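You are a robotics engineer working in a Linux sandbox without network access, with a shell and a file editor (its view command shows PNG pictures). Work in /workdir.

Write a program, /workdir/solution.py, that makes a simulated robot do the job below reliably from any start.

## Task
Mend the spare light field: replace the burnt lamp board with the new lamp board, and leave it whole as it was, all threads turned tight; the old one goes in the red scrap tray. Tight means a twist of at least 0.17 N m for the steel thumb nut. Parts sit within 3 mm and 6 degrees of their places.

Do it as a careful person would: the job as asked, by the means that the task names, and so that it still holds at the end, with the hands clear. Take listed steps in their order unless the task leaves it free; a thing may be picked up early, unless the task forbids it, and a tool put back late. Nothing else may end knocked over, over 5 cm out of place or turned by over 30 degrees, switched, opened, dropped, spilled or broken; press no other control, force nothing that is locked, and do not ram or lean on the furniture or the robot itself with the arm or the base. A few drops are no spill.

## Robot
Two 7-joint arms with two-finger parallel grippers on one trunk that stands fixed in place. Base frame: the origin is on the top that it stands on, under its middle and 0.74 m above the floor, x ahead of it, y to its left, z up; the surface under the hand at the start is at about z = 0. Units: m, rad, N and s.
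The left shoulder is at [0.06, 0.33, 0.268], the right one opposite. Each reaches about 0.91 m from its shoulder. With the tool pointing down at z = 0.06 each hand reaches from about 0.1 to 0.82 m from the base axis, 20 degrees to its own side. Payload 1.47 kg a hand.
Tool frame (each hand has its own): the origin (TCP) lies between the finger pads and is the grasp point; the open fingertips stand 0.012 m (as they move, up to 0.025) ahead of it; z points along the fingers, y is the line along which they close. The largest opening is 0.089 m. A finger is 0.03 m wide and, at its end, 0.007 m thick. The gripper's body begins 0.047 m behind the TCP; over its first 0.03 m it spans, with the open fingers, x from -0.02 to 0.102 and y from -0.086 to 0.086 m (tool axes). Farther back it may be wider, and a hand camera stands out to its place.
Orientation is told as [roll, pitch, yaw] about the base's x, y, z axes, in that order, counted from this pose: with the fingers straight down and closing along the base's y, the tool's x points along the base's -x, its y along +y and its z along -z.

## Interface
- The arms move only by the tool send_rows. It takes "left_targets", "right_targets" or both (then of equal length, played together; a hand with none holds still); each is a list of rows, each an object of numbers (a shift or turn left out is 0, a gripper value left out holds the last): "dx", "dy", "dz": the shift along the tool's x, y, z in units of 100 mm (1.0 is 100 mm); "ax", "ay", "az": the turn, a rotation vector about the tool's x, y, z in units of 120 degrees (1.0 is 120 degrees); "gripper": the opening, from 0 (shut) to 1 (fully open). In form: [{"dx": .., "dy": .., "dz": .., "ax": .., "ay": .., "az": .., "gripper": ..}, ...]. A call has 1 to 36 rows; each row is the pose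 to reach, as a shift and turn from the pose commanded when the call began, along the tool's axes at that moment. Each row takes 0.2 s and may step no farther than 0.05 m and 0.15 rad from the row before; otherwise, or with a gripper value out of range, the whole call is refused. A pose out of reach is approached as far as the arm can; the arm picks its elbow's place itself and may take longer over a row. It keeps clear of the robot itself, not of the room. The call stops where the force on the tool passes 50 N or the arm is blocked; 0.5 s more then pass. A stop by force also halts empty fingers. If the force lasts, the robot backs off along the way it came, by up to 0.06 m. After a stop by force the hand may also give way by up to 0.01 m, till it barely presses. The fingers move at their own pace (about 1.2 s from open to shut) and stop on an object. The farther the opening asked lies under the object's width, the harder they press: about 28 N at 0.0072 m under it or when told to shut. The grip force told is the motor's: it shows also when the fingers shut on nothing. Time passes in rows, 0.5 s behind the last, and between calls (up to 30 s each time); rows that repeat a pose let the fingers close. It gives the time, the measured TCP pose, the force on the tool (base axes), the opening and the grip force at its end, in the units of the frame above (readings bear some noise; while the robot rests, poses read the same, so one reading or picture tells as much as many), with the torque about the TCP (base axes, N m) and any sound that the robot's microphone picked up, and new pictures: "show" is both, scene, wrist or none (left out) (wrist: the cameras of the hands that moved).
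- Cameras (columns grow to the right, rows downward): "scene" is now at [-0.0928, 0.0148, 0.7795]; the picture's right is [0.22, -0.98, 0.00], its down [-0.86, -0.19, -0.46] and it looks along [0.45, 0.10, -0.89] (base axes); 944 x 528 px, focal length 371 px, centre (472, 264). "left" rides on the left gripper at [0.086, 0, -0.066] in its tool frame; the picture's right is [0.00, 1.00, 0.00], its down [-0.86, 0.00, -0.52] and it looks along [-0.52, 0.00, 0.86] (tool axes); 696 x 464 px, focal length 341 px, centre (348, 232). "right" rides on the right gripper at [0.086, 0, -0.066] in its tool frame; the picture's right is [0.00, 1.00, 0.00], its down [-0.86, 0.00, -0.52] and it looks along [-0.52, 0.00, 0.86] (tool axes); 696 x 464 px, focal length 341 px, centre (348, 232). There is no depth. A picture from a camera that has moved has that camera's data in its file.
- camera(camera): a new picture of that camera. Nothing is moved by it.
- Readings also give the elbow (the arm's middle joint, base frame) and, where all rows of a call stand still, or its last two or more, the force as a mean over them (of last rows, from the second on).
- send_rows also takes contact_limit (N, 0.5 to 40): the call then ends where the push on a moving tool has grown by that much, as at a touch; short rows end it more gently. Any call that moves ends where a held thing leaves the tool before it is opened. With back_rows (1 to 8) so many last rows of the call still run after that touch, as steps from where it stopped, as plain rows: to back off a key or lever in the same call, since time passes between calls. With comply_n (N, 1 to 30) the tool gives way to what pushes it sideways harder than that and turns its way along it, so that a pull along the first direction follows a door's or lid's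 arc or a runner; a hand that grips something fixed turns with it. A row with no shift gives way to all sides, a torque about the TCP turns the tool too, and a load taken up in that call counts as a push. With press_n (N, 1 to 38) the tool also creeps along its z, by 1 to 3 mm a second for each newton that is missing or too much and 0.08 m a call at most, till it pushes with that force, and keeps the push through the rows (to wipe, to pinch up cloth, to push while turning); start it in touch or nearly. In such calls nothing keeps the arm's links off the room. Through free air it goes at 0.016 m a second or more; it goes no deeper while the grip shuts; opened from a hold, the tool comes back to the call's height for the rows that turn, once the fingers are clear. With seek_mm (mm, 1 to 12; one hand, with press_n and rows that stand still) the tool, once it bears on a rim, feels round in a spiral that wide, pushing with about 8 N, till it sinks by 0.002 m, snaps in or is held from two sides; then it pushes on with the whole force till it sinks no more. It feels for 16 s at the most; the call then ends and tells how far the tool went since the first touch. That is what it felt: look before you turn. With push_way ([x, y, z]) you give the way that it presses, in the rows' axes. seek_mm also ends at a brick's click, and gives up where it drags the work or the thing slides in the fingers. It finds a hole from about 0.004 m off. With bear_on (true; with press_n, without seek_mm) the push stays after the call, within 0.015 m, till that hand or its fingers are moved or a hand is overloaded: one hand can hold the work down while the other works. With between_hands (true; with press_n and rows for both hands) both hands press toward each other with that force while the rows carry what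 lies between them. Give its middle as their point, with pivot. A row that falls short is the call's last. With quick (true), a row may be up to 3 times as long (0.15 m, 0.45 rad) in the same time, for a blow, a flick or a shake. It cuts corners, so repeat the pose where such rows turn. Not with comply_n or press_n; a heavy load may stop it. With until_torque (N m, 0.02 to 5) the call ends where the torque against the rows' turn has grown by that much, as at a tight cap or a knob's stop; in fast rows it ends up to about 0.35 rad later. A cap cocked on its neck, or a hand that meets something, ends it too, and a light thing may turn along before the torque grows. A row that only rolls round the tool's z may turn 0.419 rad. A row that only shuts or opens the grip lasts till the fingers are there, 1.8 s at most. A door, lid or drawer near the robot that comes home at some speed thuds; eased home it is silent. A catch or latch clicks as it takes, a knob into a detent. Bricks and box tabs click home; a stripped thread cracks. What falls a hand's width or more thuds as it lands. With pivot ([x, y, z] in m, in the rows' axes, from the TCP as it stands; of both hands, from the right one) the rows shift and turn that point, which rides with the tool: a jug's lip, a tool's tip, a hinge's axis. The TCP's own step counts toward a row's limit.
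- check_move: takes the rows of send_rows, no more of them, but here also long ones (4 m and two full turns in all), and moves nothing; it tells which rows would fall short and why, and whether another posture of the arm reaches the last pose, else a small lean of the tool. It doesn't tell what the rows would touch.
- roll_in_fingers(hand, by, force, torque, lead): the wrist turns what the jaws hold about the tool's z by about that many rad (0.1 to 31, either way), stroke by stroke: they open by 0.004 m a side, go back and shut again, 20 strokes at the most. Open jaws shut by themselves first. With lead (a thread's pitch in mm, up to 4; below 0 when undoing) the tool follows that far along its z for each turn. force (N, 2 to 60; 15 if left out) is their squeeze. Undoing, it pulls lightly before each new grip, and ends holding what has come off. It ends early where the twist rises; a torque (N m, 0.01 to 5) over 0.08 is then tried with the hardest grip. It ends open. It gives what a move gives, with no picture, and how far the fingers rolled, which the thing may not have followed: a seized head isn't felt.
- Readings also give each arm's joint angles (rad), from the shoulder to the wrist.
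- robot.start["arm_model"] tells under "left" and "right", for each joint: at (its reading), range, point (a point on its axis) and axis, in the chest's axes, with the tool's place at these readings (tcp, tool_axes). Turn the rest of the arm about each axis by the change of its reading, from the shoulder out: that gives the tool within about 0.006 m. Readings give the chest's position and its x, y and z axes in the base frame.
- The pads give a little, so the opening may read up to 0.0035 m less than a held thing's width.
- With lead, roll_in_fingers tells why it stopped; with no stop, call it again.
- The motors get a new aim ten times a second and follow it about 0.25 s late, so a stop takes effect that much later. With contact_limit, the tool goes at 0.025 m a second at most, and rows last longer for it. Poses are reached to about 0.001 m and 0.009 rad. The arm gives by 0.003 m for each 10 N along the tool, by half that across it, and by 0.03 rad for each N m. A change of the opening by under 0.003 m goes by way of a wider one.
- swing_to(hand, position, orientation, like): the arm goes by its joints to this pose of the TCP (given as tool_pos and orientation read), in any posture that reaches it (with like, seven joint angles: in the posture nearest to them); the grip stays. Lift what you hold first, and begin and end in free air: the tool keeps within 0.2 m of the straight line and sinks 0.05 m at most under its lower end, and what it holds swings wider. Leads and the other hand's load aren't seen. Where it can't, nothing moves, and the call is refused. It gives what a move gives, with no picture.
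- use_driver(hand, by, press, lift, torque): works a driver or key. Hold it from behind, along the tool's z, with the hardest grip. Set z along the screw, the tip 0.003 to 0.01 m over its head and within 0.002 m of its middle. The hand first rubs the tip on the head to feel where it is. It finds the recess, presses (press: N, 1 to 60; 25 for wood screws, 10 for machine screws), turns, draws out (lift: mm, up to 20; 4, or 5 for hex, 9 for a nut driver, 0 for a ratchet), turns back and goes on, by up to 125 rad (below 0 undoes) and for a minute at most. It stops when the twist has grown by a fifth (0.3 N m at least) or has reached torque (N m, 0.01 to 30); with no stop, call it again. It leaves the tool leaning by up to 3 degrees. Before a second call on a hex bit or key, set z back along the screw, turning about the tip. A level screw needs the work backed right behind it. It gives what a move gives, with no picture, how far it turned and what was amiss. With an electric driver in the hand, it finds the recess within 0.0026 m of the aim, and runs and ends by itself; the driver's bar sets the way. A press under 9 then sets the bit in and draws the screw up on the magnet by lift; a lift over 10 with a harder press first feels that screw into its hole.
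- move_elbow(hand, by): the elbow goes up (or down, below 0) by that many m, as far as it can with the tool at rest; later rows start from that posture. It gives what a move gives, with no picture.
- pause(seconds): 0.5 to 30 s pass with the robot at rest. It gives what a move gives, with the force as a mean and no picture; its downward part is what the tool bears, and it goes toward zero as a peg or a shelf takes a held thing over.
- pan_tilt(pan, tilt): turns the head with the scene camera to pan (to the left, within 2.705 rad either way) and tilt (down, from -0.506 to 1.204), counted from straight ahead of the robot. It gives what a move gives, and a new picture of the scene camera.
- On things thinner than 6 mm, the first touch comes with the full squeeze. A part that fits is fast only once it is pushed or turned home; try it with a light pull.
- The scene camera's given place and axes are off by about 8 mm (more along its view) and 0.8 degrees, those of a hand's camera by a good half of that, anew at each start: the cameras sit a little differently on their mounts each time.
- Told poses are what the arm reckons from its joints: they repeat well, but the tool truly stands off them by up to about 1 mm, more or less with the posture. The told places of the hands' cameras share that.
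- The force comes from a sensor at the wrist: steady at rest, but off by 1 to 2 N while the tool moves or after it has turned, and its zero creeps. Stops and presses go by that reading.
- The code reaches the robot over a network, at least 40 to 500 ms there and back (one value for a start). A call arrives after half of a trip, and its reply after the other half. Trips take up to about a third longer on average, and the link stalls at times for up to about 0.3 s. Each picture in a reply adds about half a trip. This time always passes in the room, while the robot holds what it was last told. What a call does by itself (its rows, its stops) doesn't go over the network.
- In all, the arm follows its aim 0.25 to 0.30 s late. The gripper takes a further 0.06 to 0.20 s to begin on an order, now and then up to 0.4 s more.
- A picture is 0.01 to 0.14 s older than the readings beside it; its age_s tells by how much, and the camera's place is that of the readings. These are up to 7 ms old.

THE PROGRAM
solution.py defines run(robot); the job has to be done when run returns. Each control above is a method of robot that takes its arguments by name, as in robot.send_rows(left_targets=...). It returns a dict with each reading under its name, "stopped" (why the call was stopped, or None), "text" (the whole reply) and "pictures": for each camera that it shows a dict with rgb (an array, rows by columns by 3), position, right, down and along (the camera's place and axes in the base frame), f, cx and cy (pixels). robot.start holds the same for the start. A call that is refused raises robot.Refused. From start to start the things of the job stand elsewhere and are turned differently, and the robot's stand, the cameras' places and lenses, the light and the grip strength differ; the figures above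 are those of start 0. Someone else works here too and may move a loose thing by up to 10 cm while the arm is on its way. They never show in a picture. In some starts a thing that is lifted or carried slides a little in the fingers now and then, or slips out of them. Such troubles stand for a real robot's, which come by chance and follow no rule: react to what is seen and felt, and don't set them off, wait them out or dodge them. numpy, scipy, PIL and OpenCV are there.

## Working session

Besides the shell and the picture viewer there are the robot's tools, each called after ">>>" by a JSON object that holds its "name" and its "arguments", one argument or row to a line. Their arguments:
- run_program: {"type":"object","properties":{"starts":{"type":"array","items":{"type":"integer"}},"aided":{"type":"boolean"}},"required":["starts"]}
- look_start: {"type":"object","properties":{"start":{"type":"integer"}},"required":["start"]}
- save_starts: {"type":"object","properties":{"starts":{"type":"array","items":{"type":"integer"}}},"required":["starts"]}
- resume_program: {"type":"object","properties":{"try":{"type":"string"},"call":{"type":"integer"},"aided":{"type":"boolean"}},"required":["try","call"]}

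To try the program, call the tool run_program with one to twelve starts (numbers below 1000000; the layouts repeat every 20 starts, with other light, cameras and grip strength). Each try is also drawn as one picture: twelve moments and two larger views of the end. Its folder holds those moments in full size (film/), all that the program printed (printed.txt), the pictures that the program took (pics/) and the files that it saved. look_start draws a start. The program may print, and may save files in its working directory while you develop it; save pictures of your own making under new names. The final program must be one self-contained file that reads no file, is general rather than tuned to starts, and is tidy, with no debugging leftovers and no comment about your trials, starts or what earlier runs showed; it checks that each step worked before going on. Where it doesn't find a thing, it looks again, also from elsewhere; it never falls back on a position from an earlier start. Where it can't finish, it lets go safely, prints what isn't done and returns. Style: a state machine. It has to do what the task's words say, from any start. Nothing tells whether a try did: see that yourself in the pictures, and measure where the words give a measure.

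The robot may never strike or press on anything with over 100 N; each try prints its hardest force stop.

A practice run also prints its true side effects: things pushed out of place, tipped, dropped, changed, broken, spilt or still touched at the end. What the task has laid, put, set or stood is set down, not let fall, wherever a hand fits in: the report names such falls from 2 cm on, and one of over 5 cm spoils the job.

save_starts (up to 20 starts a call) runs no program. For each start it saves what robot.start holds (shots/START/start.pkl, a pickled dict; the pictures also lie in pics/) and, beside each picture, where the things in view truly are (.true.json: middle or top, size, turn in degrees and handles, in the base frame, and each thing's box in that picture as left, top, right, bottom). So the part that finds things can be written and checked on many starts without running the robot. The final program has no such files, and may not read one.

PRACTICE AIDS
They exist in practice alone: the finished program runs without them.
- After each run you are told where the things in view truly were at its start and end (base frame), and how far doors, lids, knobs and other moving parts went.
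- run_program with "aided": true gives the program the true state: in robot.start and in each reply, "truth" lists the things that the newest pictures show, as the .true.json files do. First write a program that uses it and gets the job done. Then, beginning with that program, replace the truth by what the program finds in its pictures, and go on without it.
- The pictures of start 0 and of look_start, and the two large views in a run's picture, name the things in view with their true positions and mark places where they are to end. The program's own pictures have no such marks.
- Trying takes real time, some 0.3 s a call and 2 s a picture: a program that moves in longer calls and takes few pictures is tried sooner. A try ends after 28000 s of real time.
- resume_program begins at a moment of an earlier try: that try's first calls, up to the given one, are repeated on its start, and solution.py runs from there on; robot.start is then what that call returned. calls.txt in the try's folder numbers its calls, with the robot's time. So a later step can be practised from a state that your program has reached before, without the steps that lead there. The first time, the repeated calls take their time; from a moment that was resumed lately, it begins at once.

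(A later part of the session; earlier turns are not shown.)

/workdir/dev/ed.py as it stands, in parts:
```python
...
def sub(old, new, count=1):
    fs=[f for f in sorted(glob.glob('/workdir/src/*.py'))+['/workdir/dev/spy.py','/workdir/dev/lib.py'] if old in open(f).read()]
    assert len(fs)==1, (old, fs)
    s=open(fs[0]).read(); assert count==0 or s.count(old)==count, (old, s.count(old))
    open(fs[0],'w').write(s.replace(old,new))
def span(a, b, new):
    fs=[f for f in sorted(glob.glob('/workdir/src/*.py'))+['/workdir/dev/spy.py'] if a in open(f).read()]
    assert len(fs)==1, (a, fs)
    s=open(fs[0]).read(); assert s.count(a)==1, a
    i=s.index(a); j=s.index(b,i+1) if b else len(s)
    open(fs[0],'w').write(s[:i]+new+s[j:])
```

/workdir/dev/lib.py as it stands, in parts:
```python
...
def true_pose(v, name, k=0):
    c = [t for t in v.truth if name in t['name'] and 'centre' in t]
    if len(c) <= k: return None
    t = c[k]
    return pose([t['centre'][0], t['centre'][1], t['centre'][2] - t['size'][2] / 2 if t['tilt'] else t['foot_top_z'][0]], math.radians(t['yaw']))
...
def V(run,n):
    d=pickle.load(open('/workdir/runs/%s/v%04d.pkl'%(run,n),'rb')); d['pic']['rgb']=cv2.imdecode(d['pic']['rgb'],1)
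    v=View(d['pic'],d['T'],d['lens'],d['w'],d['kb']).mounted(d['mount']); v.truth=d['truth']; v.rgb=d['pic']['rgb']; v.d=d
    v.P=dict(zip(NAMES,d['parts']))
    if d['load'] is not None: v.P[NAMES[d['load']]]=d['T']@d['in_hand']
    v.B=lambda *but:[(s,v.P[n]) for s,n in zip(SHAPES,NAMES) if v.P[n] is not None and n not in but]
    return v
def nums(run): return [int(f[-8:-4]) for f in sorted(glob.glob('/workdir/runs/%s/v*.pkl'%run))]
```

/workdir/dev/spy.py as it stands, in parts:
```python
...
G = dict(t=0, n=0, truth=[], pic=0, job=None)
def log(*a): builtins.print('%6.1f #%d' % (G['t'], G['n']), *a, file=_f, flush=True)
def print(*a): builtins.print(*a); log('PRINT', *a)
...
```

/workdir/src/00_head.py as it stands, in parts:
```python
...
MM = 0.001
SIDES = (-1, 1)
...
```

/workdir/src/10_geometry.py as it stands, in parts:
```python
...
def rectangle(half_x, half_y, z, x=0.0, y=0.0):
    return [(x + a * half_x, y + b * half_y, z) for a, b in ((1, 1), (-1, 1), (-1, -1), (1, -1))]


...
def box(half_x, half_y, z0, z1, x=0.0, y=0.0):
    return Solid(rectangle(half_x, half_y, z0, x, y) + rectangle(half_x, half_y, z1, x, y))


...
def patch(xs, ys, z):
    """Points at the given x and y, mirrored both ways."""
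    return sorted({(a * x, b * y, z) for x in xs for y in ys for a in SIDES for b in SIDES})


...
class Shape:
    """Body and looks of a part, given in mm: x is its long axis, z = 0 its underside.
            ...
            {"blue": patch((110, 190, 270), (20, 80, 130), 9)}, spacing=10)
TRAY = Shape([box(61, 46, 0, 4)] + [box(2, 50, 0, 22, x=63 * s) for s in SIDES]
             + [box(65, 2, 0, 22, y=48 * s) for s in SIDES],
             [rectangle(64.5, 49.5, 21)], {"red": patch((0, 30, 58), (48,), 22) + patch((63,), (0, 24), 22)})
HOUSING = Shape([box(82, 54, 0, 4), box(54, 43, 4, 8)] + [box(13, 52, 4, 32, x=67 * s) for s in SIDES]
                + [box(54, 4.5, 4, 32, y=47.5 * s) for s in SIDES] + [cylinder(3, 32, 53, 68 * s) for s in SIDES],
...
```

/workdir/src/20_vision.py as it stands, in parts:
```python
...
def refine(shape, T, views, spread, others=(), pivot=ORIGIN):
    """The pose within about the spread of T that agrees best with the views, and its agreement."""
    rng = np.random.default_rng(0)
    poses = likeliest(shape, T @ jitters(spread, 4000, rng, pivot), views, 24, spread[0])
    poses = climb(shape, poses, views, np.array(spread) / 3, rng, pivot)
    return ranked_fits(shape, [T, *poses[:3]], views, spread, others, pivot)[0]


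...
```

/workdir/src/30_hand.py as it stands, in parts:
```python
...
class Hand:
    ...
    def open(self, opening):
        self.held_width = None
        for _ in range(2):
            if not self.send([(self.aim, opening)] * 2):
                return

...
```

```bash
cd /workdir && cat src/30_hand.py src/40_bench.py
```

```text
# ---------------------------------------------------------------- the working hand

FULL_OPENING = 0.089
WORK_YAW = math.pi / 2
MIDDLE_YAW = 2.0                            # yaw of the tool with the wrist in the middle of its range
STROKE_YAWS = (-math.pi / 6, 3 * math.pi / 2)
THREAD_LEAD = MM / (2 * math.pi)            # rise of a nut for each rad


def lean_and_yaw(T):
    """A tool's orientation as a turn about the vertical and then a lean, given as a rotation vector."""
    axis = np.cross(-UP, T[:3, 2])
    lean = axis / max(norm(axis), 1e-9) * math.atan2(norm(axis), -T[2, 2])
    return lean, yaw_of(cv2.Rodrigues(-lean)[0] @ T[:3, :3] @ TOOL_DOWN)


def hand_points(opening):
    """Points on the fingers, the gripper, its camera and the wrist, in the tool frame."""
    y, tip = opening / 2 / MM, finger_reach(opening) / MM
    fingers = [rectangle(15, half, tip - back, y=s * (y + half))
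               for s in SIDES for back, half in ((0, 3.5), (5, 3.5), (10, 7), (20, 7), (32, 7))]
    body = [rectangle(20, y + 25, tip - 46), rectangle(20, 55 + 0.7 * y, -50)]
    body += [rectangle(45, 25, z, x=65) for z in (-47, -95)] + [circle(58, z) for z in (-110, -170, -230)]
    return np.vstack([along_outlines(fingers, 3)[0], along_outlines(body, 10)[0]])


def row(change, opening=None):
    """One row of send_rows from a change of pose in the tool frame."""
    values = to_vector(change) / np.repeat([0.1, 2 * math.pi / 3], 3)
    entries = dict(zip(("dx", "dy", "dz", "ax", "ay", "az"), values.tolist()))
    return entries if opening is None else dict(entries, gripper=opening / FULL_OPENING)


class Hand:
    """The left hand: its latest readings, its moves and its camera. tool is where it is, aim where it was sent."""

    def __init__(self, robot):
        self.robot = robot
        self.mount, self.kit_blue = ORIGIN, KIT_BLUE
        self.held_width = None
        self.note(robot.start)
        self.aim = self.tool
        self.lens = inv(self.tool) @ camera_pose(robot.start["pictures"]["left"])

    def note(self, reply):
        roll, pitch, yaw = reply["left_orientation"]
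        self.tool = tool_pose(reply["left_tool_pos"], yaw, roll, pitch)
        self.joints = reply["left_joint angles"]
        wound = MIDDLE_YAW + self.joints[6]
        self.yaw = wound + wrap(lean_and_yaw(self.tool)[1] - wound)
        self.width = reply["left_grip_width"]
        self.force = np.array(reply["left_contact_force"])
        self.twist = reply["left_torque"][2]
        self.pictures = reply.get("pictures")

    def send(self, steps, **options):
        """Play (tool pose, opening) pairs as rows; gives the reason why they were stopped, if they were."""
        reply = self.robot.send_rows(left_targets=[row(inv(self.aim) @ T, opening) for T, opening in steps], **options)
        self.note(reply)
        self.aim = steps[-1][0] if not reply["stopped"] and self.is_at(steps[-1][0], 0.004, 0.03) else self.tool
        if self.held_width and ("left the tool" in str(reply["stopped"]) or self.width < 0.4 * self.held_width):
            self.held_width = None
            raise Mishap("the part slipped out of the fingers")
        return reply["stopped"]

    def way(self, T, stride, turn=0.13):
        """Tool poses on the straight way to T, turning the way round that the wrist allows."""
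        lean, yaw = lean_and_yaw(T)
        lean_now, yaw_now = lean_and_yaw(self.aim)
        start = np.r_[self.aim[:3, 3], lean_now, self.yaw + wrap(yaw_now - self.yaw)]
        change = np.r_[T[:3, 3], lean, MIDDLE_YAW + wrap(yaw - MIDDLE_YAW)] - start
        count = max(1, math.ceil(norm(change[:3]) / stride), math.ceil(norm(change[3:]) / turn))
        states = start + np.outer(np.arange(1, count + 1) / count, change)
        return [from_vector(state[:6]) @ tool_pose((0, 0, 0), state[6]) for state in states]

    def follow(self, T, stride, opening=None, **options):
        poses = self.way(T, stride)
        for first in range(0, len(poses), 36):
            stopped = self.send([(P, opening) for P in poses[first:first + 36]], **options)
            if self.aim is self.tool:
                return stopped
        return None

    def is_at(self, T, distance, angle):
        error = to_vector(inv(self.tool) @ T)
        return norm(error[:3]) < distance and norm(error[3:]) < angle

    def reaches(self, T):
        rows = [row(inv(self.aim) @ P) for P in self.way(T, 0.1, 0.5)]
        return "fall short" not in self.robot.check_move(left_targets=rows)["text"]

    def move(self, T, opening=None):
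        """Go straight to T through free air, as far as the arm can."""
        stopped = self.follow(T, 0.025 if self.held_width else 0.04, opening)
        if stopped:
            raise Mishap(f"a move was {stopped}")

    def settle(self, T, run_up=0.0):
        """Go to T as exactly as the arm can, in three stages that each take out what the last one missed.

        With a run-up the stages come down from that far above, so that the joints keep their direction.
        """
        for height in (run_up, run_up / 2, 0):
            self.move(raised(T, height))
            if not self.is_at(raised(T, height), 3 * MM, 0.03):
                raise Mishap("the arm fell short of a pose")
            self.aim = self.aim @ from_vector(0.6 * to_vector(inv(self.aim) @ self.tool))

    def feel(self, T, stride=2 * MM, limit=3.0):
        """Go slowly toward T; tells whether something stopped the hand on the way."""
        return self.follow(T, stride, contact_limit=limit) is not None

    def straighten(self, T):
        """Swing to T with the elbow up."""
        yaw, roll, pitch = tool_angles(T).tolist()
        self.note(self.robot.swing_to(hand="left", position=T[:3, 3].tolist(), orientation=[roll, pitch, yaw],
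                                      like=[0.9, -0.4, 0.0, 2.2, 0.0, 1.3, yaw - MIDDLE_YAW]))
        self.aim = self.tool

    def open(self, opening):
        self.held_width = None
        for _ in range(2):
            if not self.send([(self.aim, opening)] * 2):
                return

    def close(self, width):
        """Shut the fingers on something that should be about this wide."""
        self.send([(self.aim, 0)] * 2)
        if abs(self.width - width) > 3.5 * MM:
            raise Mishap("the fingers did not close on the part")
        self.held_width = self.width

    def stroke(self, axis, undo, heights, hold=False, **options):
        """Grip a nut on this upright axis and turn it to the end of the wrist's stroke, following the thread.

        The TCP stays between the two heights. Unless told to hold, the fingers then open and turn back.
        Tells whether the stroke was cut short.
        """
        start, end = STROKE_YAWS if undo else STROKE_YAWS[::-1]

        def at(yaw, turned, opening=None):
            z = np.clip(axis[2] + THREAD_LEAD * (turned - start), *heights)
            return tool_pose((axis[0], axis[1], z), yaw), opening

        steps = [at(start, start, 0)] + [at(yaw, yaw) for yaw in np.linspace(start, end, 14)[1:]]
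        if not hold:
            steps += [at(yaw, end, NUT_OPENING) for yaw in np.linspace(end, start, 14)]
        return self.send(steps, **options) is not None

    def sighting(self, point, distance, yaw, pitch):
        """The tool pose from which the camera sees a point at this distance, clear of the fingers."""
        T = tool_pose((0, 0, 0), yaw, pitch=pitch)
        return shifted(T, point - apply(T @ self.lens, np.array([0, -0.2, 1]) * distance))

    def look(self):
        self.send([(self.aim, None)], show="wrist")
        return View(self.pictures["left"], self.tool, self.lens, self.width, self.kit_blue).mounted(self.mount)


# ---------------------------------------------------------------- parts and ways to hold them

Grip = namedtuple("Grip", "tool width opening cost")        # tool is a pose in the part's frame
NUT_OPENING = 0.036


def grips_at(point, depth, width, openings, yaws=(0,), roll=0.0, pitches=(0, -0.3, 0.3), cost=0.0):
    """Ways to hold a point of a part with the fingertips up to depth beyond it; lengths in mm."""
    return [Grip(tool_pose(np.array(point) * MM, yaw, roll, pitch)
                 @ pose((aside * MM, 0, (depth - back) * MM - finger_reach(width * MM)), flip),
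                 width * MM, opening * MM,
                 cost + 0.5 * (pitch != 0) + 0.1 * back + 0.05 * abs(aside) + 0.05 * (openings[0] - opening))
            for yaw, pitch, opening, back, aside, flip
            in product(yaws, pitches, openings, (0, 2, 4, 6), (0, -4, 4, -8, 8), (0, math.pi))]


NUT_GRIPS = (grips_at((0, 0, 9), 6, 24, (36, 29), yaws=np.arange(12) * math.pi / 12, pitches=(0,))
             + grips_at((0, 0, 9), 5, 24, (36, 29), pitches=np.arange(1, 24) * math.pi / 12))
FRAME_GRIPS = [grip for x, y, _ in patch((34,), (48.45,), 0)
               for grip in grips_at((x, y, 14.3), 5, 7, (20,), roll=-math.copysign(0.17, y))]
PANE_GRIPS = [grip for s in SIDES for grip in grips_at((0, 63 * s, 10), 5.5, 6, (19,))]
BOARD_GRIPS = grips_at((0, 0, 12), 6.5, 14, (28,)) + grips_at((0, 0, 12), 6.5, 22, (34,), (math.pi / 2,), cost=0.6)
BACKDROP = Solid([(400 * s, y, z) for s in SIDES for y, z in ((-158, 0), (-350, 265), (-500, 265), (-500, 0))])


@dataclass(eq=False)
class Part:
    """A thing on the bench. seat is its place in the housing's frame, level the height at which it always lies."""
    name: str
    shape: Shape
    grips: list = None
    seat: np.ndarray = None
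    level: float = None
    pose: np.ndarray = None

    @property
    def body(self):
        return self.shape, self.pose

    def lay(self, T):
        """Note where it lies. A nut has no heading, so it gets the one that keeps its y axis level."""
        if self.shape is NUT:
            upright = tilt_of(T) < 0.12
            T = pose(NUT.middle(T), 0 if upright else math.atan2(T[1, 2], T[0, 2]), pitch=0 if upright else tilt_of(T))
            self.pose = T @ pose(-UP * NUT.height / 2)
        else:
            T = T if self.level is None else at_height(levelled(T), self.level)
            self.pose = facing(levelled(T) if tilt_of(T) < 0.015 else T, pose(yaw=WORK_YAW))

    def is_at(self, T, aside=2.5 * MM, above=1.8 * MM):
        """Whether no corner is farther than that from where it would be at T."""
        P = self.pose @ pose(yaw=yaw_of(inv(self.pose) @ T)) if self.shape is NUT else facing(self.pose, T)
        errors = apply(P, self.shape.corners) - apply(T, self.shape.corners)
        return norm(errors[:, :2], axis=1).max() < aside and np.abs(errors[:, 2]).max() < above


# ---------------------------------------------------------------- finding and handling parts

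KIT_TOP = 0.009
SEEN = 0.5              # agreement from which a part counts as seen
HEADROOM = 0.015        # between the hand or its load and what they pass over
IN_HAND = np.array([0.003, 0.001, 0.005, 0.05, 0.1, 0.02])


class Bench:
    """What is known about the things on the bench, and the skills that act on them."""

    def __init__(self, hand):
        self.hand = hand
        self.kit = Part("kit board", KIT, level=0.0)
        self.tray = Part("scrap tray", TRAY, level=KIT_TOP)
        self.housing = Part("housing", HOUSING, level=KIT_TOP)
        self.burnt = Part("burnt lamp board", BURNT_BOARD, BOARD_GRIPS, pose((0, 0, 0.008)))
        self.new = Part("new lamp board", NEW_BOARD, BOARD_GRIPS, pose((0, 0, 0.008)))
        self.pane = Part("pane", PANE, PANE_GRIPS, pose((0, 0, 0.032)))
        self.frame = Part("frame", FRAME, FRAME_GRIPS, pose((0, 0, 0.035)))
        self.nuts = [Part("thumb nut", NUT, NUT_GRIPS, pose((0.068 * s, 0, 0.041))) for s in SIDES]
        self.parts = [self.kit, self.tray, self.housing, self.burnt, self.new, self.pane, self.frame, *self.nuts]
        self.load, self.in_hand, self.opening = None, None, FULL_OPENING
        self.views = []

    def bodies(self, *but):
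        return [part.body for part in self.parts if part.pose is not None and part not in (self.load, *but)]

    def seat(self, part):
        return self.housing.pose @ part.seat

    def seated(self, part, above=1.8 * MM):
        return part.seat is not None and part.pose is not None and part.is_at(self.seat(part), above=above)

    # -- moving about

    def has_room(self, T, opening):
        """Whether the hand at T touches nothing; the leaflet leans back behind the kit board."""
        points = apply(T, hand_points(opening))
        room = [points[:, 2], BACKDROP.distance(apply(inv(self.kit.pose), points))]
        return np.min(room + [shape.distance(points, P) for shape, P in self.bodies()]) > 0.3 * MM

    def travel(self, T, opening=None):
        """Take the hand and its load to T, over the top of what lies on the way."""
        hand = self.hand
        points = hand_points(max(hand.width, opening or 0))
        if self.load:
            points = np.vstack([points, apply(self.in_hand, self.load.shape.surface)])
        relief = Relief(self.bodies(), margin=0.012)
        height = 0
        for P in [hand.tool] + hand.way(T, 0.01, 0.08):
            swept = apply(P, points)
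            height = max(height, P[2, 3] + HEADROOM + (relief.under(swept) - swept[:, 2]).max())
        if hand.tool[2, 3] < height - 2 * MM:
            hand.move(at_height(hand.aim, height))
        if T[2, 3] < height - 2 * MM:
            hand.move(at_height(T, height), opening)
        hand.move(T, opening)

    # -- looking

    def view_from(self, point, distance, yaw, pitch):
        self.travel(self.hand.sighting(point, distance, yaw, pitch), FULL_OPENING)
        return self.hand.look()

    def overview(self, yaw=0.0):
        """Views from high above that take in the kit board and the table around it."""
        places = (0.18, 0.04, -0.08) if yaw == 0 else (0.22, 0.0, -0.18)
        return [self.view_from(apply(self.kit.pose, (u, 0, 0)), 0.38, yaw, 0.34) for u in places]

    def confirm(self, part, guess):
        """Look closely at a guessed pose from two sides; if the part is there, note its exact pose."""
        distance = 0.15 + 0.55 * part.shape.half[0]
        self.views = [self.view_from(part.shape.middle(guess), distance, WORK_YAW, pitch) for pitch in (0.34, -0.12)]
        spread = (0.004, 0.004, 0.003, 0.06, 0.06, 0.06) if part.level is None else (0.004, 0.004, MM, 0.002, 0.002, 0.05)
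        others = self.bodies(part)
        T, score = refine(part.shape, guess, self.views, spread, others)
        if score < SEEN or not rests(part.shape, T, others):
            return False
        part.lay(T)
        return True

    def candidates(self, part, views):
        """Poses where the views suggest that the part lies, the likeliest first."""
        bodies = self.bodies(part)
        views = [view.without(bodies) for view in views]
        centre = apply(self.kit.pose, (0, 0.045, 0))
        found = [guess for roll in part.shape.rolls
                 for guess in search(part.shape, views, centre, (0.21, 0.4), bodies, roll, part.level)]
        poses = [T for T, score in sorted(found, key=lambda guess: -guess[1]) if score > 0.35]
        return distinct(np.array(poses), 0.02)[:3] if poses else []

    def locate(self, part):
        """Find a part: where it was last seen, or else anywhere on and around the kit board."""
        if part.pose is not None and self.confirm(part, part.pose):
            return
        part.pose = None
        for yaw in (0.0, WORK_YAW):
            if any(self.confirm(part, guess) for guess in self.candidates(part, self.overview(yaw))):
                return
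        raise Mishap(f"the {part.name} is nowhere to be seen")

    def locate_field(self):
        """Find the housing by its topmost layer and its studs; what is mounted on it goes along."""
        mounted = [self.housing] + [part for part in self.parts if self.seated(part, above=0.012)]
        top = next((part for part in (self.frame, self.pane) if part in mounted), self.housing)
        poses = {part: part.pose for part in mounted}
        try:
            if not self.confirm(top, top.pose):
                for part in mounted:
                    part.pose = None
                twin = Part(top.name, top.shape, level=poses[top][2, 3])
                self.locate(twin)
                top.pose = twin.pose
            change = levelled(top.pose) @ inv(levelled(at_height(poses[top], top.pose[2, 3])))
            poses = {part: top.pose if part is top else change @ T for part, T in poses.items()}
        finally:
            for part, T in poses.items():
                part.pose = T
        if top is not self.housing and not any(nut in mounted for nut in self.nuts):
            self.housing.lay(fit(HOUSING, self.housing.pose, self.views, (MM, MM, 1e-5, 1e-4, 1e-4, 0.01),
                                 self.bodies(self.housing), spans=(3, 2, 2)))

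    def look_in_hand(self):
        """Measure how the load sits in the fingers, where it may have slid."""
        view = self.hand.look()
        pivot = inv(self.in_hand) @ pose((0, 0, 0.019))
        for spread in (IN_HAND, IN_HAND * (1.5, 1.5, 1.5, 3, 4, 2)):
            T, score = refine(self.load.shape, view.tool @ self.in_hand, [view], spread, self.bodies(), pivot)
            if score > SEEN:
                self.in_hand, self.load.pose = inv(view.tool) @ T, T
                return
        raise Mishap(f"the {self.load.name} cannot be made out in the hand")

    # -- picking and placing

    def choose_grip(self, part):
        """The handiest grip that has room, and with which the part can be turned upright or toward it."""
        ranked = []
        for grip in part.grips:
            T = part.pose @ grip.tool
            lean = math.acos(np.clip(min(-T[2, 2], -(righted(part.pose) @ grip.tool)[2, 2]), -1, 1))
            if lean < 1.0:
                awkward = 0.1 * abs(wrap(lean_and_yaw(T)[1] - WORK_YAW)) - 2 * T[0, 3] + 0.1 * T[1, 3]
                ranked.append((grip.cost + 2 * lean ** 2 + awkward, grip))
        for _, grip in sorted(ranked, key=lambda entry: entry[0]):
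            if self.has_room(part.pose @ grip.tool, grip.opening) and self.hand.reaches(part.pose @ grip.tool):
                return grip
        raise Mishap(f"there is no way to grip the {part.name}")

    def reach_for(self, part, grip):
        """Put the open fingers around a part that was just located, with a last look on the way."""
        hand, others = self.hand, self.bodies(part)
        self.opening = grip.opening
        self.travel(part.pose @ grip.tool @ pose(-UP * 0.028), grip.opening)
        view = hand.look()
        T = fit(part.shape, part.pose, self.views + [view], (MM, MM, MM, 0.02, 0.02, 0.02), others)
        if agreement(part.shape, T, [view], others) < 0.8 * SEEN:
            raise Mishap(f"the {part.name} is no longer where it was")
        part.lay(T)
        goal = facing(part.pose, T) @ grip.tool
        hand.settle(goal @ pose(-UP * 0.016), 6 * MM)
        if hand.feel(goal, 3 * MM, 4.0) and not hand.is_at(goal, 2.5 * MM, 0.05):
            raise Mishap(f"the fingers met something on their way to the {part.name}")

    def take_up(self, part, by):
        """Lift the gripped part gently until it is free."""
        self.load, self.in_hand = part, inv(self.hand.tool) @ part.pose
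        top = raised(self.hand.aim, by)
        if self.hand.feel(top, limit=4.0) and self.hand.feel(top, limit=4.0):
            self.let_go()
            raise Mishap(f"the {part.name} does not come free")
        self.look_in_hand()

    def pick(self, part):
        """Take a part that was just located into the hand."""
        grip = self.choose_grip(part)
        self.reach_for(part, grip)
        self.hand.close(grip.width)
        self.take_up(part, 0.028)

    def tool_for(self, goal):
        """The handiest tool pose that puts the load at the goal, or at its like."""
        if self.load.shape is NUT:
            T = goal @ inv(self.in_hand)
            turn = pose(NUT.middle(goal), WORK_YAW - lean_and_yaw(T)[1]) @ pose(-NUT.middle(goal))
            return turn @ T if norm(lean_and_yaw(T)[0]) < 0.3 else T
        return min((goal @ pose(yaw=yaw) @ inv(self.in_hand) for yaw in (0, math.pi)),
                   key=lambda T: abs(wrap(lean_and_yaw(T)[1] - WORK_YAW)))

    def lower(self, goal, entry=0.0):
        """Lower the load to the goal from the height at which it enters its place; gives how far short it stays."""
        self.travel(self.tool_for(raised(goal, entry + HEADROOM)))
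        self.look_in_hand()
        if entry:
            self.hand.settle(self.tool_for(raised(goal, entry + 3 * MM)), 6 * MM)
        self.hand.feel(self.tool_for(raised(goal, -2 * MM)))
        self.look_in_hand()
        return self.load.shape.highest(self.load.pose) - self.load.shape.highest(goal)

    def let_go(self):
        """Open the fingers and draw them back."""
        part, self.load = self.load, None
        self.hand.open(self.opening)
        if part:
            part.lay(self.hand.tool @ self.in_hand)
        self.hand.move(self.hand.aim @ pose(-UP * 0.025))

    def free_spot(self, part):
        """A pose on the kit board near the part that is clear, and leaves room for the covers still to come off."""
        taken = self.bodies(self.kit)
        for cover in (self.frame, self.pane):
            if cover is not part and self.seated(cover) and part.shape is NUT:
                taken.append((cover.shape, clear_pose(cover, self.kit.pose, taken)))
        return clear_pose(part, self.kit.pose, taken)

    def put_aside(self):
        """Set the load down on a free spot of the kit board."""
        self.lower(self.free_spot(self.load))
        self.let_go()


def righted(T):
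    """T turned upright where it is; only onto its side if it is nearly upside down."""
    axis = np.cross(T[:3, 2], UP)
    angle = tilt_of(T) - (math.pi / 2 if tilt_of(T) > 2.1 else 0)
    return from_vector(np.r_[T[:3, 3], axis / max(norm(axis), 1e-9) * angle]) @ shifted(T, -T[:3, 3])


def clear_pose(part, kit, taken):
    """Where on the kit board to lay a part: near to where it is, with room for the fingers around it."""
    half = part.shape.half
    u, v = (np.arange(-reach, reach, 0.005) for reach in KIT.half - half - (0.02 if part.shape is NUT else 0))
    spots = np.array(list(product(u, v, [KIT_TOP])))
    room = np.full(len(spots), 0.03 if part.shape is NUT else 0.02)
    for shape, T in taken:
        corners = apply(inv(kit) @ T, shape.corners)[:, :2]
        apart = np.maximum(corners.min(axis=0) - spots[:, :2], spots[:, :2] - corners.max(axis=0)) - half
        room = np.minimum(room, apart.max(axis=1))
    spots = apply(kit, spots)
    spot = spots[np.argmax(30 * room - norm(spots[:, :2] - part.pose[:2, 3], axis=1))]
    T = righted(part.pose) if part.shape is NUT else kit
    T = shifted(T, spot - part.shape.middle(T))
    return raised(T, KIT_TOP - part.shape.lowest(T))
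```

```bash
cd /workdir && cat src/50_job.py; cat dev/spy.py dev/build.py dev/lib.py dev/ed.py
```

```text
# ---------------------------------------------------------------- the job

THREAD = 0.0065         # how far a nut rises from tight until it is off the thread
STUD_TOP = 0.053        # in the housing's frame
TIGHT = 0.28            # N m, well over the 0.17 asked for
NUT_TCP = 0.028         # height of the TCP over a nut's underside while it is turned
NUDGES = [(0, 0), (0, 0), (0.9, 0), (-0.9, 0), (0, 0.9), (0, -0.9), (1, 1), (-1, -1), (1, -1), (-1, 1)]
ATTEMPTS = 6


class State(Enum):
    SURVEY = "find the light field and the kit"
    UNDO_FIRST_NUT = "undo the first thumb nut"
    UNDO_SECOND_NUT = "undo the second thumb nut"
    TAKE_OFF_FRAME = "take off the frame"
    TAKE_OFF_PANE = "take off the pane"
    SCRAP_BOARD = "lay the burnt lamp board in the scrap tray"
    FIT_BOARD = "fit the new lamp board"
    FIT_PANE = "put the pane back"
    FIT_FRAME = "put the frame back"
    FASTEN_FIRST_NUT = "turn the first thumb nut tight"
    FASTEN_SECOND_NUT = "turn the second thumb nut tight"
    CHECK = "check the finished work"


class Job:
    """Works through the states in order. A mishap leads by way of recover back into the same state."""

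    def __init__(self, robot):
        self.robot, self.hand = robot, Hand(robot)
        self.bench = bench = Bench(self.hand)
        self.pending = set(State)
        self.actions = {
            State.SURVEY: self.survey,
            State.UNDO_FIRST_NUT: partial(self.undo, bench.nuts[0]),
            State.UNDO_SECOND_NUT: partial(self.undo, bench.nuts[1]),
            State.TAKE_OFF_FRAME: partial(self.take_off, bench.frame),
            State.TAKE_OFF_PANE: partial(self.take_off, bench.pane),
            State.SCRAP_BOARD: self.scrap,
            State.FIT_BOARD: partial(self.mount, bench.new),
            State.FIT_PANE: partial(self.mount, bench.pane),
            State.FIT_FRAME: partial(self.mount, bench.frame),
            State.FASTEN_FIRST_NUT: partial(self.fasten, bench.nuts[0]),
            State.FASTEN_SECOND_NUT: partial(self.fasten, bench.nuts[1]),
            State.CHECK: self.check,
        }

    def run(self):
        attempts = Counter()
        while self.pending:
            state = next(state for state in State if state in self.pending)
            attempts[state] += 1
            if attempts[state] > ATTEMPTS:
                print("Not done:", "; ".join(state.value for state in State if state in self.pending))
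                return
            try:
                self.actions[state]()
                self.pending.remove(state)
            except (Mishap, self.robot.Refused) as trouble:
                print(f"Could not {state.value} yet: {trouble}")
                self.recover()
        print("Done: the light field is closed with the new lamp board, and the burnt one lies in the scrap tray.")

    def recover(self):
        """Set down whatever is held, and bring the empty hand up into the clear."""
        bench, hand = self.bench, self.hand
        if bench.load and not hand.held_width:
            bench.load.pose, bench.load = None, None
        for action in (self.unload, bench.let_go, self.withdraw):
            try:
                action()
            except (Mishap, self.robot.Refused) as trouble:
                print(f"While backing off: {trouble}")

    def unload(self):
        """Lower the load onto a free spot by touch alone."""
        bench = self.bench
        if bench.load:
            T = bench.tool_for(bench.free_spot(bench.load))
            bench.travel(raised(T, 0.09))
            self.hand.feel(raised(T, -0.01))

    def withdraw(self):
        hand = self.hand
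        hand.move(at_height(hand.tool, max(hand.tool[2, 3], 0.2)))
        if self.bench.kit.pose is not None:
            hand.straighten(tool_pose(self.bench.kit.pose[:3, 3] + UP * 0.27, WORK_YAW))

    # -- states

    def survey(self):
        bench, hand = self.bench, self.hand
        for part in bench.parts:
            part.pose = None
        self.find_kit()
        self.park_right_arm()
        self.withdraw()
        views = bench.overview()
        rows, columns, clear = views[1].cells(views[1].project(apply(bench.kit.pose, KIT.spots * (0.8, 0.7, 1))))
        hand.kit_blue = np.median(views[1].blueness[rows, columns][clear])
        for view in views:
            view.kit_blue = hand.kit_blue
        level = KIT_TOP + bench.frame.seat[2, 3]
        frame, score = search(FRAME, views[1:2], bench.kit.pose[:3, 3], (0.2, 0.35), [], level=level)[0]
        if score < 0.2:
            raise Mishap("the light field is nowhere to be seen")
        self.calibrate(at_height(levelled(frame), level))
        for view in views:
            view.mounted(hand.mount)
        bench.kit.lay(search(KIT, views, bench.kit.pose[:3, 3], (0.04, 0.04), [], level=0.0)[0][0])
        for part in (bench.tray, bench.new):
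            guesses = bench.candidates(part, views)
            if not any(bench.confirm(part, guess) for guess in guesses):
                bench.locate(part)

    def find_kit(self):
        """Find the kit board with the head's camera, turning the head if need be."""
        for pan in (None, 0.0, 0.5, -0.5):
            reply = self.robot.start if pan is None else self.robot.pan_tilt(pan=pan, tilt=1.1)
            view = View(reply["pictures"]["scene"])
            T, score = search(KIT, [view], np.array([0.38, 0.0]), (0.25, 0.4), [], level=0.0)[0]
            if score > 0.4:
                self.bench.kit.lay(T)
                return
        raise Mishap("the kit board is nowhere to be seen")

    def park_right_arm(self):
        aside = min(0.0, self.bench.kit.pose[1, 3] - 0.1)
        bearing = math.atan2(aside, 0.27)
        self.robot.swing_to(hand="right", position=[0.33, aside - 0.33, 0.38], orientation=[0, 0, bearing + math.pi],
                            like=[bearing, -0.55, 0.0, 2.1, 0.0, 1.55, 0.0])

    def calibrate(self, frame):
        """Look at the closed light field from all round, to learn its pose and that of the hand's camera."""
        bench, hand = self.bench, self.hand
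        bench.frame.lay(frame)
        views = []
        for yaw, pitch in ((0, 0.2), (WORK_YAW, 0.54), (WORK_YAW, 0), (math.pi, 0.2), (4.4, 0.2)):
            hand.move(tool_pose(frame[:3, 3] + UP * 0.075, yaw, pitch=pitch))
            views.append(hand.look())
        frame, mount = calibrate(FRAME, frame, views, [])
        if min(agreement(FRAME, frame, [view.mounted(mount)]) for view in views) < SEEN:
            raise Mishap("the views of the light field do not agree")
        hand.mount = mount
        bench.housing.lay(frame @ inv(bench.frame.seat))
        for part in (bench.burnt, bench.pane, bench.frame, *bench.nuts):
            part.lay(bench.seat(part))

    def grip_nut(self, nut, undo):
        """Put the open fingers around a nut on its stud; gives the lowest and highest TCP for turning it."""
        yaw = STROKE_YAWS[0] if undo else STROKE_YAWS[1]
        nut.lay(pose(nut.pose[:3, 3]))
        self.bench.reach_for(nut, Grip(tool_pose(UP * NUT_TCP, yaw), 0.024, NUT_OPENING, 0))
        lowest = self.bench.seat(nut)[2, 3] + NUT_TCP
        return lowest, lowest + THREAD

    def undo(self, nut):
        bench, hand = self.bench, self.hand
        bench.locate_field()
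        bench.locate(nut)
        if not bench.seated(nut, above=0.012):
            return self.clear_away(nut)
        heights = self.grip_nut(nut, undo=True)
        axis = nut.pose[:3, 3] + UP * NUT_TCP
        rise = THREAD_LEAD * np.ptp(STROKE_YAWS)
        strokes = max(2, math.ceil((heights[1] - axis[2]) / rise + 0.7))
        for count in range(strokes):
            if hand.stroke(axis + UP * rise * count, True, heights, hold=count == strokes - 1):
                raise Mishap("the hand was stopped while it turned the nut")
        hand.close(0.024)
        nut.lay(pose(hand.tool[:3, 3] - UP * NUT_TCP))
        bench.take_up(nut, 0.02)
        bench.put_aside()
        bench.locate(nut)
        return self.clear_away(nut)

    def clear_away(self, part):
        """See to it that a part that was just located lies flat and by itself."""
        bench = self.bench
        for _ in range(3):
            if tilt_of(part.pose) < 0.25 and part.pose[2, 3] < KIT_TOP + 2.5 * MM:
                return
            bench.pick(part)
            bench.put_aside()
            bench.locate(part)
        raise Mishap(f"the {part.name} does not lie flat")

    def take_off(self, cover):
        if self.bench.seated(cover):
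            self.bench.locate_field()
        else:
            self.bench.locate(cover)
        self.clear_away(cover)

    def in_tray(self):
        bench = self.bench
        return bench.burnt.is_at(raised(bench.tray.pose, 0.004), aside=0.03, above=3 * MM)

    def scrap(self):
        bench = self.bench
        bench.locate(bench.tray)
        bench.locate_field()
        bench.locate(bench.burnt)
        if self.in_tray():
            return
        bench.pick(bench.burnt)
        if bench.lower(raised(bench.tray.pose, 0.004)) > 5 * MM:
            raise Mishap("the burnt lamp board did not reach the tray's floor")
        bench.let_go()
        bench.locate(bench.burnt)
        if not self.in_tray():
            raise Mishap("the burnt lamp board does not lie in the tray")

    def mount(self, part, short=0.0):
        """Put a part on its seat, or that much short of it."""
        bench, hand = self.bench, self.hand
        bench.locate_field()
        bench.locate(part)
        if bench.seated(part, above=short + 1.8 * MM):
            return
        if tilt_of(part.pose) > 0.25:
            self.clear_away(part)
        goal = raised(bench.seat(part), short)
        entry = 0.008 if part is bench.new else STUD_TOP - part.seat[2, 3] - short
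        bench.pick(part)
        for nudge in NUDGES:
            if not bench.has_room(bench.tool_for(raised(goal, 2 * MM)), bench.opening):
                raise Mishap(f"the {part.name} sits badly in the hand")
            bench.lower(goal @ pose(np.r_[nudge, 0] * MM), entry)
            if part.is_at(goal, 3 * MM, 3 * MM):
                break
            hand.feel(raised(hand.tool, goal[2, 3] + entry + 4 * MM - part.shape.lowest(part.pose)), limit=6.0)
        else:
            raise Mishap(f"the {part.name} does not go into its place")
        bench.let_go()
        bench.locate(part)
        if not bench.seated(part, above=short + 1.8 * MM):
            raise Mishap(f"the {part.name} does not sit in its place")

    def fasten(self, nut):
        bench, hand = self.bench, self.hand
        self.mount(nut, short=THREAD)
        heights = self.grip_nut(nut, undo=False)
        axis = nut.pose[:3, 3] + UP * NUT_TCP
        fall = THREAD_LEAD * np.ptp(STROKE_YAWS)
        if not any(hand.stroke(axis - UP * fall * count, False, heights, until_torque=0.12) for count in range(11)):
            raise Mishap("the nut does not draw tight")
        self.pull_tight(tool_pose((axis[0], axis[1], heights[0]), hand.yaw))
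        bench.let_go()
        nut.lay(at_height(nut.pose, heights[0] - NUT_TCP))
        bench.locate(nut)
        if not bench.seated(nut):
            raise Mishap("the nut is not down on the frame")

    def pull_tight(self, T):
        """Grip the run-down nut afresh and turn it in small steps until the wrist measures enough twist."""
        hand = self.hand
        hand.open(NUT_OPENING)
        hand.settle(T @ pose(yaw=round((hand.yaw - math.pi) / (math.pi / 6)) * math.pi / 6))
        rest = hand.twist
        hand.close(0.024)
        for _ in range(40):
            if hand.twist - rest >= TIGHT:
                return
            hand.send([(hand.aim @ pose(yaw=0.05), None)])
        raise Mishap("the fingers slip before the nut is tight")

    def check(self):
        bench = self.bench
        bench.locate_field()
        bench.locate(bench.tray)
        bench.locate(bench.burnt)
        if not self.in_tray():
            self.pending.add(State.SCRAP_BOARD)
            raise Mishap("the burnt lamp board has left the tray")
        self.withdraw()


def run(robot):
    Job(robot).run()


# ======================= dev only
import pickle, time, builtins, traceback
np.set_printoptions(suppress=True, precision=2, linewidth=200)
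_f = open('log.txt', 'w')
G = dict(t=0, n=0, truth=[], pic=0, job=None)
def log(*a): builtins.print('%6.1f #%d' % (G['t'], G['n']), *a, file=_f, flush=True)
def print(*a): builtins.print(*a); log('PRINT', *a)
TN = {'kit board': 'kit', 'scrap tray': 'red scrap', 'housing': 'housing', 'burnt lamp board': 'burnt', 'new lamp board': 'new', 'pane': 'pane', 'frame': 'field frame', 'thumb nut': 'nut'}
SN = {KIT: 'kit', TRAY: 'red scrap', HOUSING: 'housing', BURNT_BOARD: 'burnt', NEW_BOARD: 'new', PANE: 'pane', FRAME: 'field frame', NUT: 'nut'}
def err(shape, T):
    if T is None: return 'none'
    m = shape.middle(T); s = '%s %s y%.1f t%.1f' % (SN[shape], (m * 1000).round(1), math.degrees(yaw_of(T)), math.degrees(tilt_of(T)))
    c = [t for t in G['truth'] if SN[shape] in t['name'] and 'centre' in t]
    if c:
        t = min(c, key=lambda t: norm(m - t['centre']))
        s += ' ERR %s y%s t%s' % (((m - t['centre']) * 1000).round(1), t['yaw'], t['tilt'])
    return s
class Spy:
    def __init__(s, r): s.r = r; s.start = r.start; s.Refused = r.Refused
    def __getattr__(s, name):
        def call(**k):
            if name == 'send_rows' and 'inject' in G: G['inject'](s.r, k)
            G['n'] += 1
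            rep = getattr(s.r, name)(**k)
            G['t'] = rep.get('time_s', G['t'])
            if rep.get('truth'): G['truth'] = rep['truth']
            if 'left' in (rep.get('pictures') or {}):
                h, b = G['job'].hand, G['job'].bench; p = dict(rep['pictures']['left']); p['rgb'] = cv2.imencode('.png', p['rgb'])[1]; o = rep['left_orientation']
                pickle.dump(dict(pic=p, T=tool_pose(rep['left_tool_pos'], o[2], o[0], o[1]), lens=h.lens, w=rep['left_grip_width'], mount=h.mount, kb=h.kit_blue, truth=rep.get('truth'), parts=[q.pose for q in b.parts], load=b.parts.index(b.load) if b.load else None, in_hand=b.in_hand), open('v%04d.pkl' % G['n'], 'wb'))
            if name == 'check_move':
                if 'short' in rep['text']: log('   check', rep['text'][:200])
            elif 'left_tool_pos' in rep:
                log('      .', name[:4], len(k.get('left_targets', [])), {a: b for a, b in k.items() if np.isscalar(b)} or '', 'p', (np.array(rep['left_tool_pos']) * 1000).round(1), 'o', rep['left_orientation'], 'F', rep['left_contact_force'], 'Tz', rep['left_torque'][2], 'w', rep['left_grip_width'], 'q', np.round(rep['left_joint angles'], 1),
                    ('STOP ' + rep['stopped'][:90]) if rep['stopped'] else '', [a + ' ' + str(rep[a])[:60] for a in rep if 'reach' in a or 'sound' in a or 'hardest' in a or 'heard' in a] or '')
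            return rep
        return call
def after(owner, name, fn, before=None):
    old = owner[name] if isinstance(owner, dict) else getattr(owner, name)
    def new(*a, **k):
        if before: before(*a, **k)
        r = old(*a, **k)
        if fn: fn(r, *a, **k)
        return r
    if isinstance(owner, dict): owner[name] = new
    else: setattr(owner, name, new)
after(globals(), 'refine', lambda r, shape, T, views, *a, **k: log('   refine%d' % len(views), err(shape, r[0]), 'q%.2f' % r[1]))
after(globals(), 'search', lambda r, shape, *a, **k: log('   search', SN[shape], [err(shape, T) + ' q%.2f' % q for T, q in r[:2]]))
after(globals(), 'calibrate', lambda r, shape, T, views, o: log('   calib', err(shape, r[0]), to_vector(r[1]) * 1000, np.array([agreement(shape, r[0], [v.mounted(r[1])]) for v in views])))
after(Bench, 'confirm', lambda r, b, p, g: r or log('  NOT CONFIRMED', p.name))
after(Bench, 'locate_field', lambda r, b: log('  field', err(HOUSING, b.housing.pose)))
after(Bench, 'reach_for', lambda r, b, p, g: log('  reached', err(p.shape, p.pose), 'cost %.2f' % g.cost, to_vector(g.tool)[:3] * 1000))
after(Bench, 'look_in_hand', lambda r, b: log('  in hand', b.in_hand[:3, 3] * 1000, np.degrees(tool_angles(inv(b.in_hand)))))
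after(Bench, 'lower', lambda r, b, g, *a: log('  lowered', r, 'goal', g[:3, 3] * 1000, 'off', (b.load.pose[:3, 3] - g[:3, 3]) * 1000, 'tilt %.1f' % math.degrees(tilt_of(b.load.pose))))
for n in ('survey', 'undo', 'take_off', 'scrap', 'mount', 'fasten', 'check', 'recover', 'pull_tight'):
    after(Job, n, None, (lambda n: lambda j, *a, **k: log('STATE', n, getattr(a[0], 'name', '') if a else ''))(n))
def snapshot(job):
    h, b = job.hand, job.bench
    pickle.dump(dict(mount=h.mount.tolist(), kb=float(h.kit_blue), lens=h.lens.tolist(), parts=[None if p.pose is None else p.pose.tolist() for p in b.parts], pending=[s.name for s in job.pending]), open('s%04d.pkl' % G['n'], 'wb'))
def run(robot):
    spy = Spy(robot)
    if RESUME: spy.start = dict(robot.pause(seconds=0.5), pictures=robot.camera(camera='left')['pictures'])
    job = G['job'] = Job(spy)
    if RESUME:
        G['n'] = RESUME['n'] + 2
        job.hand.mount, job.hand.kit_blue = np.array(RESUME['mount']), RESUME['kb']
        for p, T in zip(job.bench.parts, RESUME['parts']): p.pose = None if T is None else np.array(T)
        job.pending = {State[n] for n in RESUME['pending']}
    for s in State: after(job.actions, s, None, lambda: snapshot(job))
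    if 'setup' in G: G['setup'](job, robot)
    t = time.process_time()
    try: job.run()
    except SystemError: print('dev stop')
    except Exception: print(traceback.format_exc()[-900:])
    log('END cpu', time.process_time() - t)
"""build.py [final] | [dev] [resume=runs/X/sNNNN.pkl] [extra files]"""
import sys, glob, pickle, re
s = ''.join(open(f).read() for f in sorted(glob.glob('/workdir/src/*.py')))
if 'final' not in sys.argv:
    r = [a[7:] for a in sys.argv if a.startswith('resume=')]
    s += '\nRESUME = %r\n' % (dict(pickle.load(open(r[0], 'rb')), n=int(r[0][-8:-4])) if r else None) + open('/workdir/dev/spy.py').read()
    s += ''.join(open(a).read() for a in sys.argv[1:] if a.endswith('.py'))
open('/workdir/solution.py', 'w').write(s)
compile(s, 'solution.py', 'exec')
import glob, pickle, sys, os, time
exec(''.join(open(f).read() for f in sorted(glob.glob('/workdir/src/*.py'))))
from PIL import Image
np.set_printoptions(suppress=True, precision=2, linewidth=200)
def load(f, mount=np.eye(4), margin=4):
    d = pickle.load(open(f, 'rb'))
    if 'T' in d: T = d['T']
    else:
        T = np.eye(4); T[:3, :3] = d['R']; T[:3, 3] = d['p']
    v = View(d['pic'], T, inv(T) @ camera_pose(d['pic']), d['w']).mounted(d.get('mount', mount) if mount is None else mount, margin); v.truth = d['truth']; v.rgb = d['pic']['rgb']; v.name = f
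    return v
def true_pose(v, name, k=0):
    c = [t for t in v.truth if name in t['name'] and 'centre' in t]
    if len(c) <= k: return None
    t = c[k]
    return pose([t['centre'][0], t['centre'][1], t['centre'][2] - t['size'][2] / 2 if t['tilt'] else t['foot_top_z'][0]], math.radians(t['yaw']))
def draw(v, items, k=2, crop=None, others=()):
    im = cv2.resize(v.rgb, None, fx=k, fy=k, interpolation=cv2.INTER_CUBIC)
    cs, _ = cv2.findContours(cv2.resize((~v.clear).astype(np.uint8), None, fx=k, fy=k), cv2.RETR_LIST, cv2.CHAIN_APPROX_SIMPLE)
    cv2.drawContours(im, cs, -1, (255, 255, 0), 1)
    for shape, T in items:
        i, p, n, o = match_edges(v, shape, T, [b for b in items if b[1] is not T] + list(others), 2)
        for q, e in zip(p, o):
            cv2.circle(im, tuple(int(a) for a in np.rint((q + 0.5) * k - 0.5)), 1, (0, 255, 0) if abs(e) < 1 else (255, 0, 0), -1)
    if crop: im = im[crop[1] * k:crop[3] * k, crop[0] * k:crop[2] * k]
    return im
def save(ims, cols=2, f='/workdir/pics/a.png'):
    h, w = max(i.shape[0] for i in ims), max(i.shape[1] for i in ims)
    W = np.zeros((h * ((len(ims) + cols - 1) // cols), w * cols, 3), np.uint8)
    for k, i in enumerate(ims): W[(k // cols) * h:(k // cols) * h + i.shape[0], (k % cols) * w:(k % cols) * w + i.shape[1]] = i
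    Image.fromarray(W).save(f)
def cal(run, pat='*_cal.pkl'):
    vs = [load(f) for f in sorted(glob.glob(f'/workdir/runs/{run}/{pat}'))]
    T = true_pose(vs[0], 'frame')
    others = [(NUT, T @ pose([0.068 * s, 0, 0.006])) for s in SIDES] + [(PANE, raised(T, -0.003))]
    T1, m = fit_mount(FRAME, T, vs, np.eye(4), others, spans=(25, 20, 15, 12, 10, 7, 5, 3, 2, 2, 2))
    return vs, T, T1, m, others
NAMES=['kit','tray','housing','burnt','new','pane','frame','nut0','nut1']; SHAPES=[KIT,TRAY,HOUSING,BURNT_BOARD,NEW_BOARD,PANE,FRAME,NUT,NUT]
def V(run,n):
    d=pickle.load(open('/workdir/runs/%s/v%04d.pkl'%(run,n),'rb')); d['pic']['rgb']=cv2.imdecode(d['pic']['rgb'],1)
    v=View(d['pic'],d['T'],d['lens'],d['w'],d['kb']).mounted(d['mount']); v.truth=d['truth']; v.rgb=d['pic']['rgb']; v.d=d
    v.P=dict(zip(NAMES,d['parts']))
    if d['load'] is not None: v.P[NAMES[d['load']]]=d['T']@d['in_hand']
    v.B=lambda *but:[(s,v.P[n]) for s,n in zip(SHAPES,NAMES) if v.P[n] is not None and n not in but]
    return v
def nums(run): return [int(f[-8:-4]) for f in sorted(glob.glob('/workdir/runs/%s/v*.pkl'%run))]
import glob
def sub(old, new, count=1):
    fs=[f for f in sorted(glob.glob('/workdir/src/*.py'))+['/workdir/dev/spy.py','/workdir/dev/lib.py'] if old in open(f).read()]
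    assert len(fs)==1, (old, fs)
    s=open(fs[0]).read(); assert count==0 or s.count(old)==count, (old, s.count(old))
    open(fs[0],'w').write(s.replace(old,new))
def span(a, b, new):
    fs=[f for f in sorted(glob.glob('/workdir/src/*.py'))+['/workdir/dev/spy.py'] if a in open(f).read()]
    assert len(fs)==1, (a, fs)
    s=open(fs[0]).read(); assert s.count(a)==1, a
    i=s.index(a); j=s.index(b,i+1) if b else len(s)
    open(fs[0],'w').write(s[:i]+new+s[j:])
```

```bash
cd /workdir && python - <<'E'
exec(open('dev/ed.py').read())
span('TRAY = Shape(', 'HOUSING = Shape', '''TRAY = Shape([box(61, 46, 0, 4)] + [box(1.75, 49.5, 0, 21.5, x=62.75 * s) for s in SIDES]
             + [box(64.5, 1.75, 0, 21.5, y=47.75 * s) for s in SIDES],
             [rectangle(64.5, 49.5, 21.5)], {"red": patch((0, 30, 58), (48,), 21.5) + patch((63,), (0, 24), 21.5)})
''')
E
ls runs; python - <<'E'
exec(open('/workdir/dev/lib.py').read())
for run in ('011_start0','011_start2'):
    ns=nums(run); print(ns[:14])
    for n in ns[8:12]:
        v=V(run,n); T=true_pose(v,'red scrap')
        if T is None: continue
        R,q=refine(TRAY,T,[v],(0.004,0.004,MM,0.002,0.002,0.05)); print(run,n,(R[:3,3]-T[:3,3])*1000,q)
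E
```

```text
002_start0
003_start0
004_start0
005_start0
006_start1
006_start10
006_start14
006_start2
006_start3
006_start5
006_start6
006_start7
007_start10
007_start12
007_start3
007_start4
007_start8
007_start9
008_start3
009_start0
009_start2
010_start0
011_start0
011_start10
011_start2
011_start3
[5, 7, 9, 11, 13, 15, 17, 19, 21, 23, 25, 27, 29, 31]
011_start0 23 [-0.5  -2.07 -4.16] 0.9055569166829616
011_start0 25 [1.   2.44 0.63] 0.7230667505445291
[5, 7, 9, 11, 13, 15, 17, 19, 21, 23, 25, 27, 29, 31]
011_start2 21 [ 1.28 -0.66  0.4 ] 0.9310095411174899
011_start2 23 [ 1.06 -0.69  0.32] 0.8908407799698755
011_start2 25 [-1.75 -1.36 -5.39] 0.9166233998954373
011_start2 27 [0. 0. 0.] 0.0
```

```bash
cd /workdir && python - <<'E'
exec(open('dev/ed.py').read())
sub('''def print(*a): builtins.print(*a); log('PRINT', *a)''','''def print(*a):
    builtins.print(*a); log('PRINT', *a)
    if 'Could not' in str(a[0]):
        G['bad'] = G.get('bad', 0) + 1
        if G['bad'] >= G.get('maxbad', 99): raise SystemError''')
E
echo "G['maxbad'] = 4" > dev/stop4.py; python dev/build.py dev dev/stop4.py
```

```text
(no output)
```

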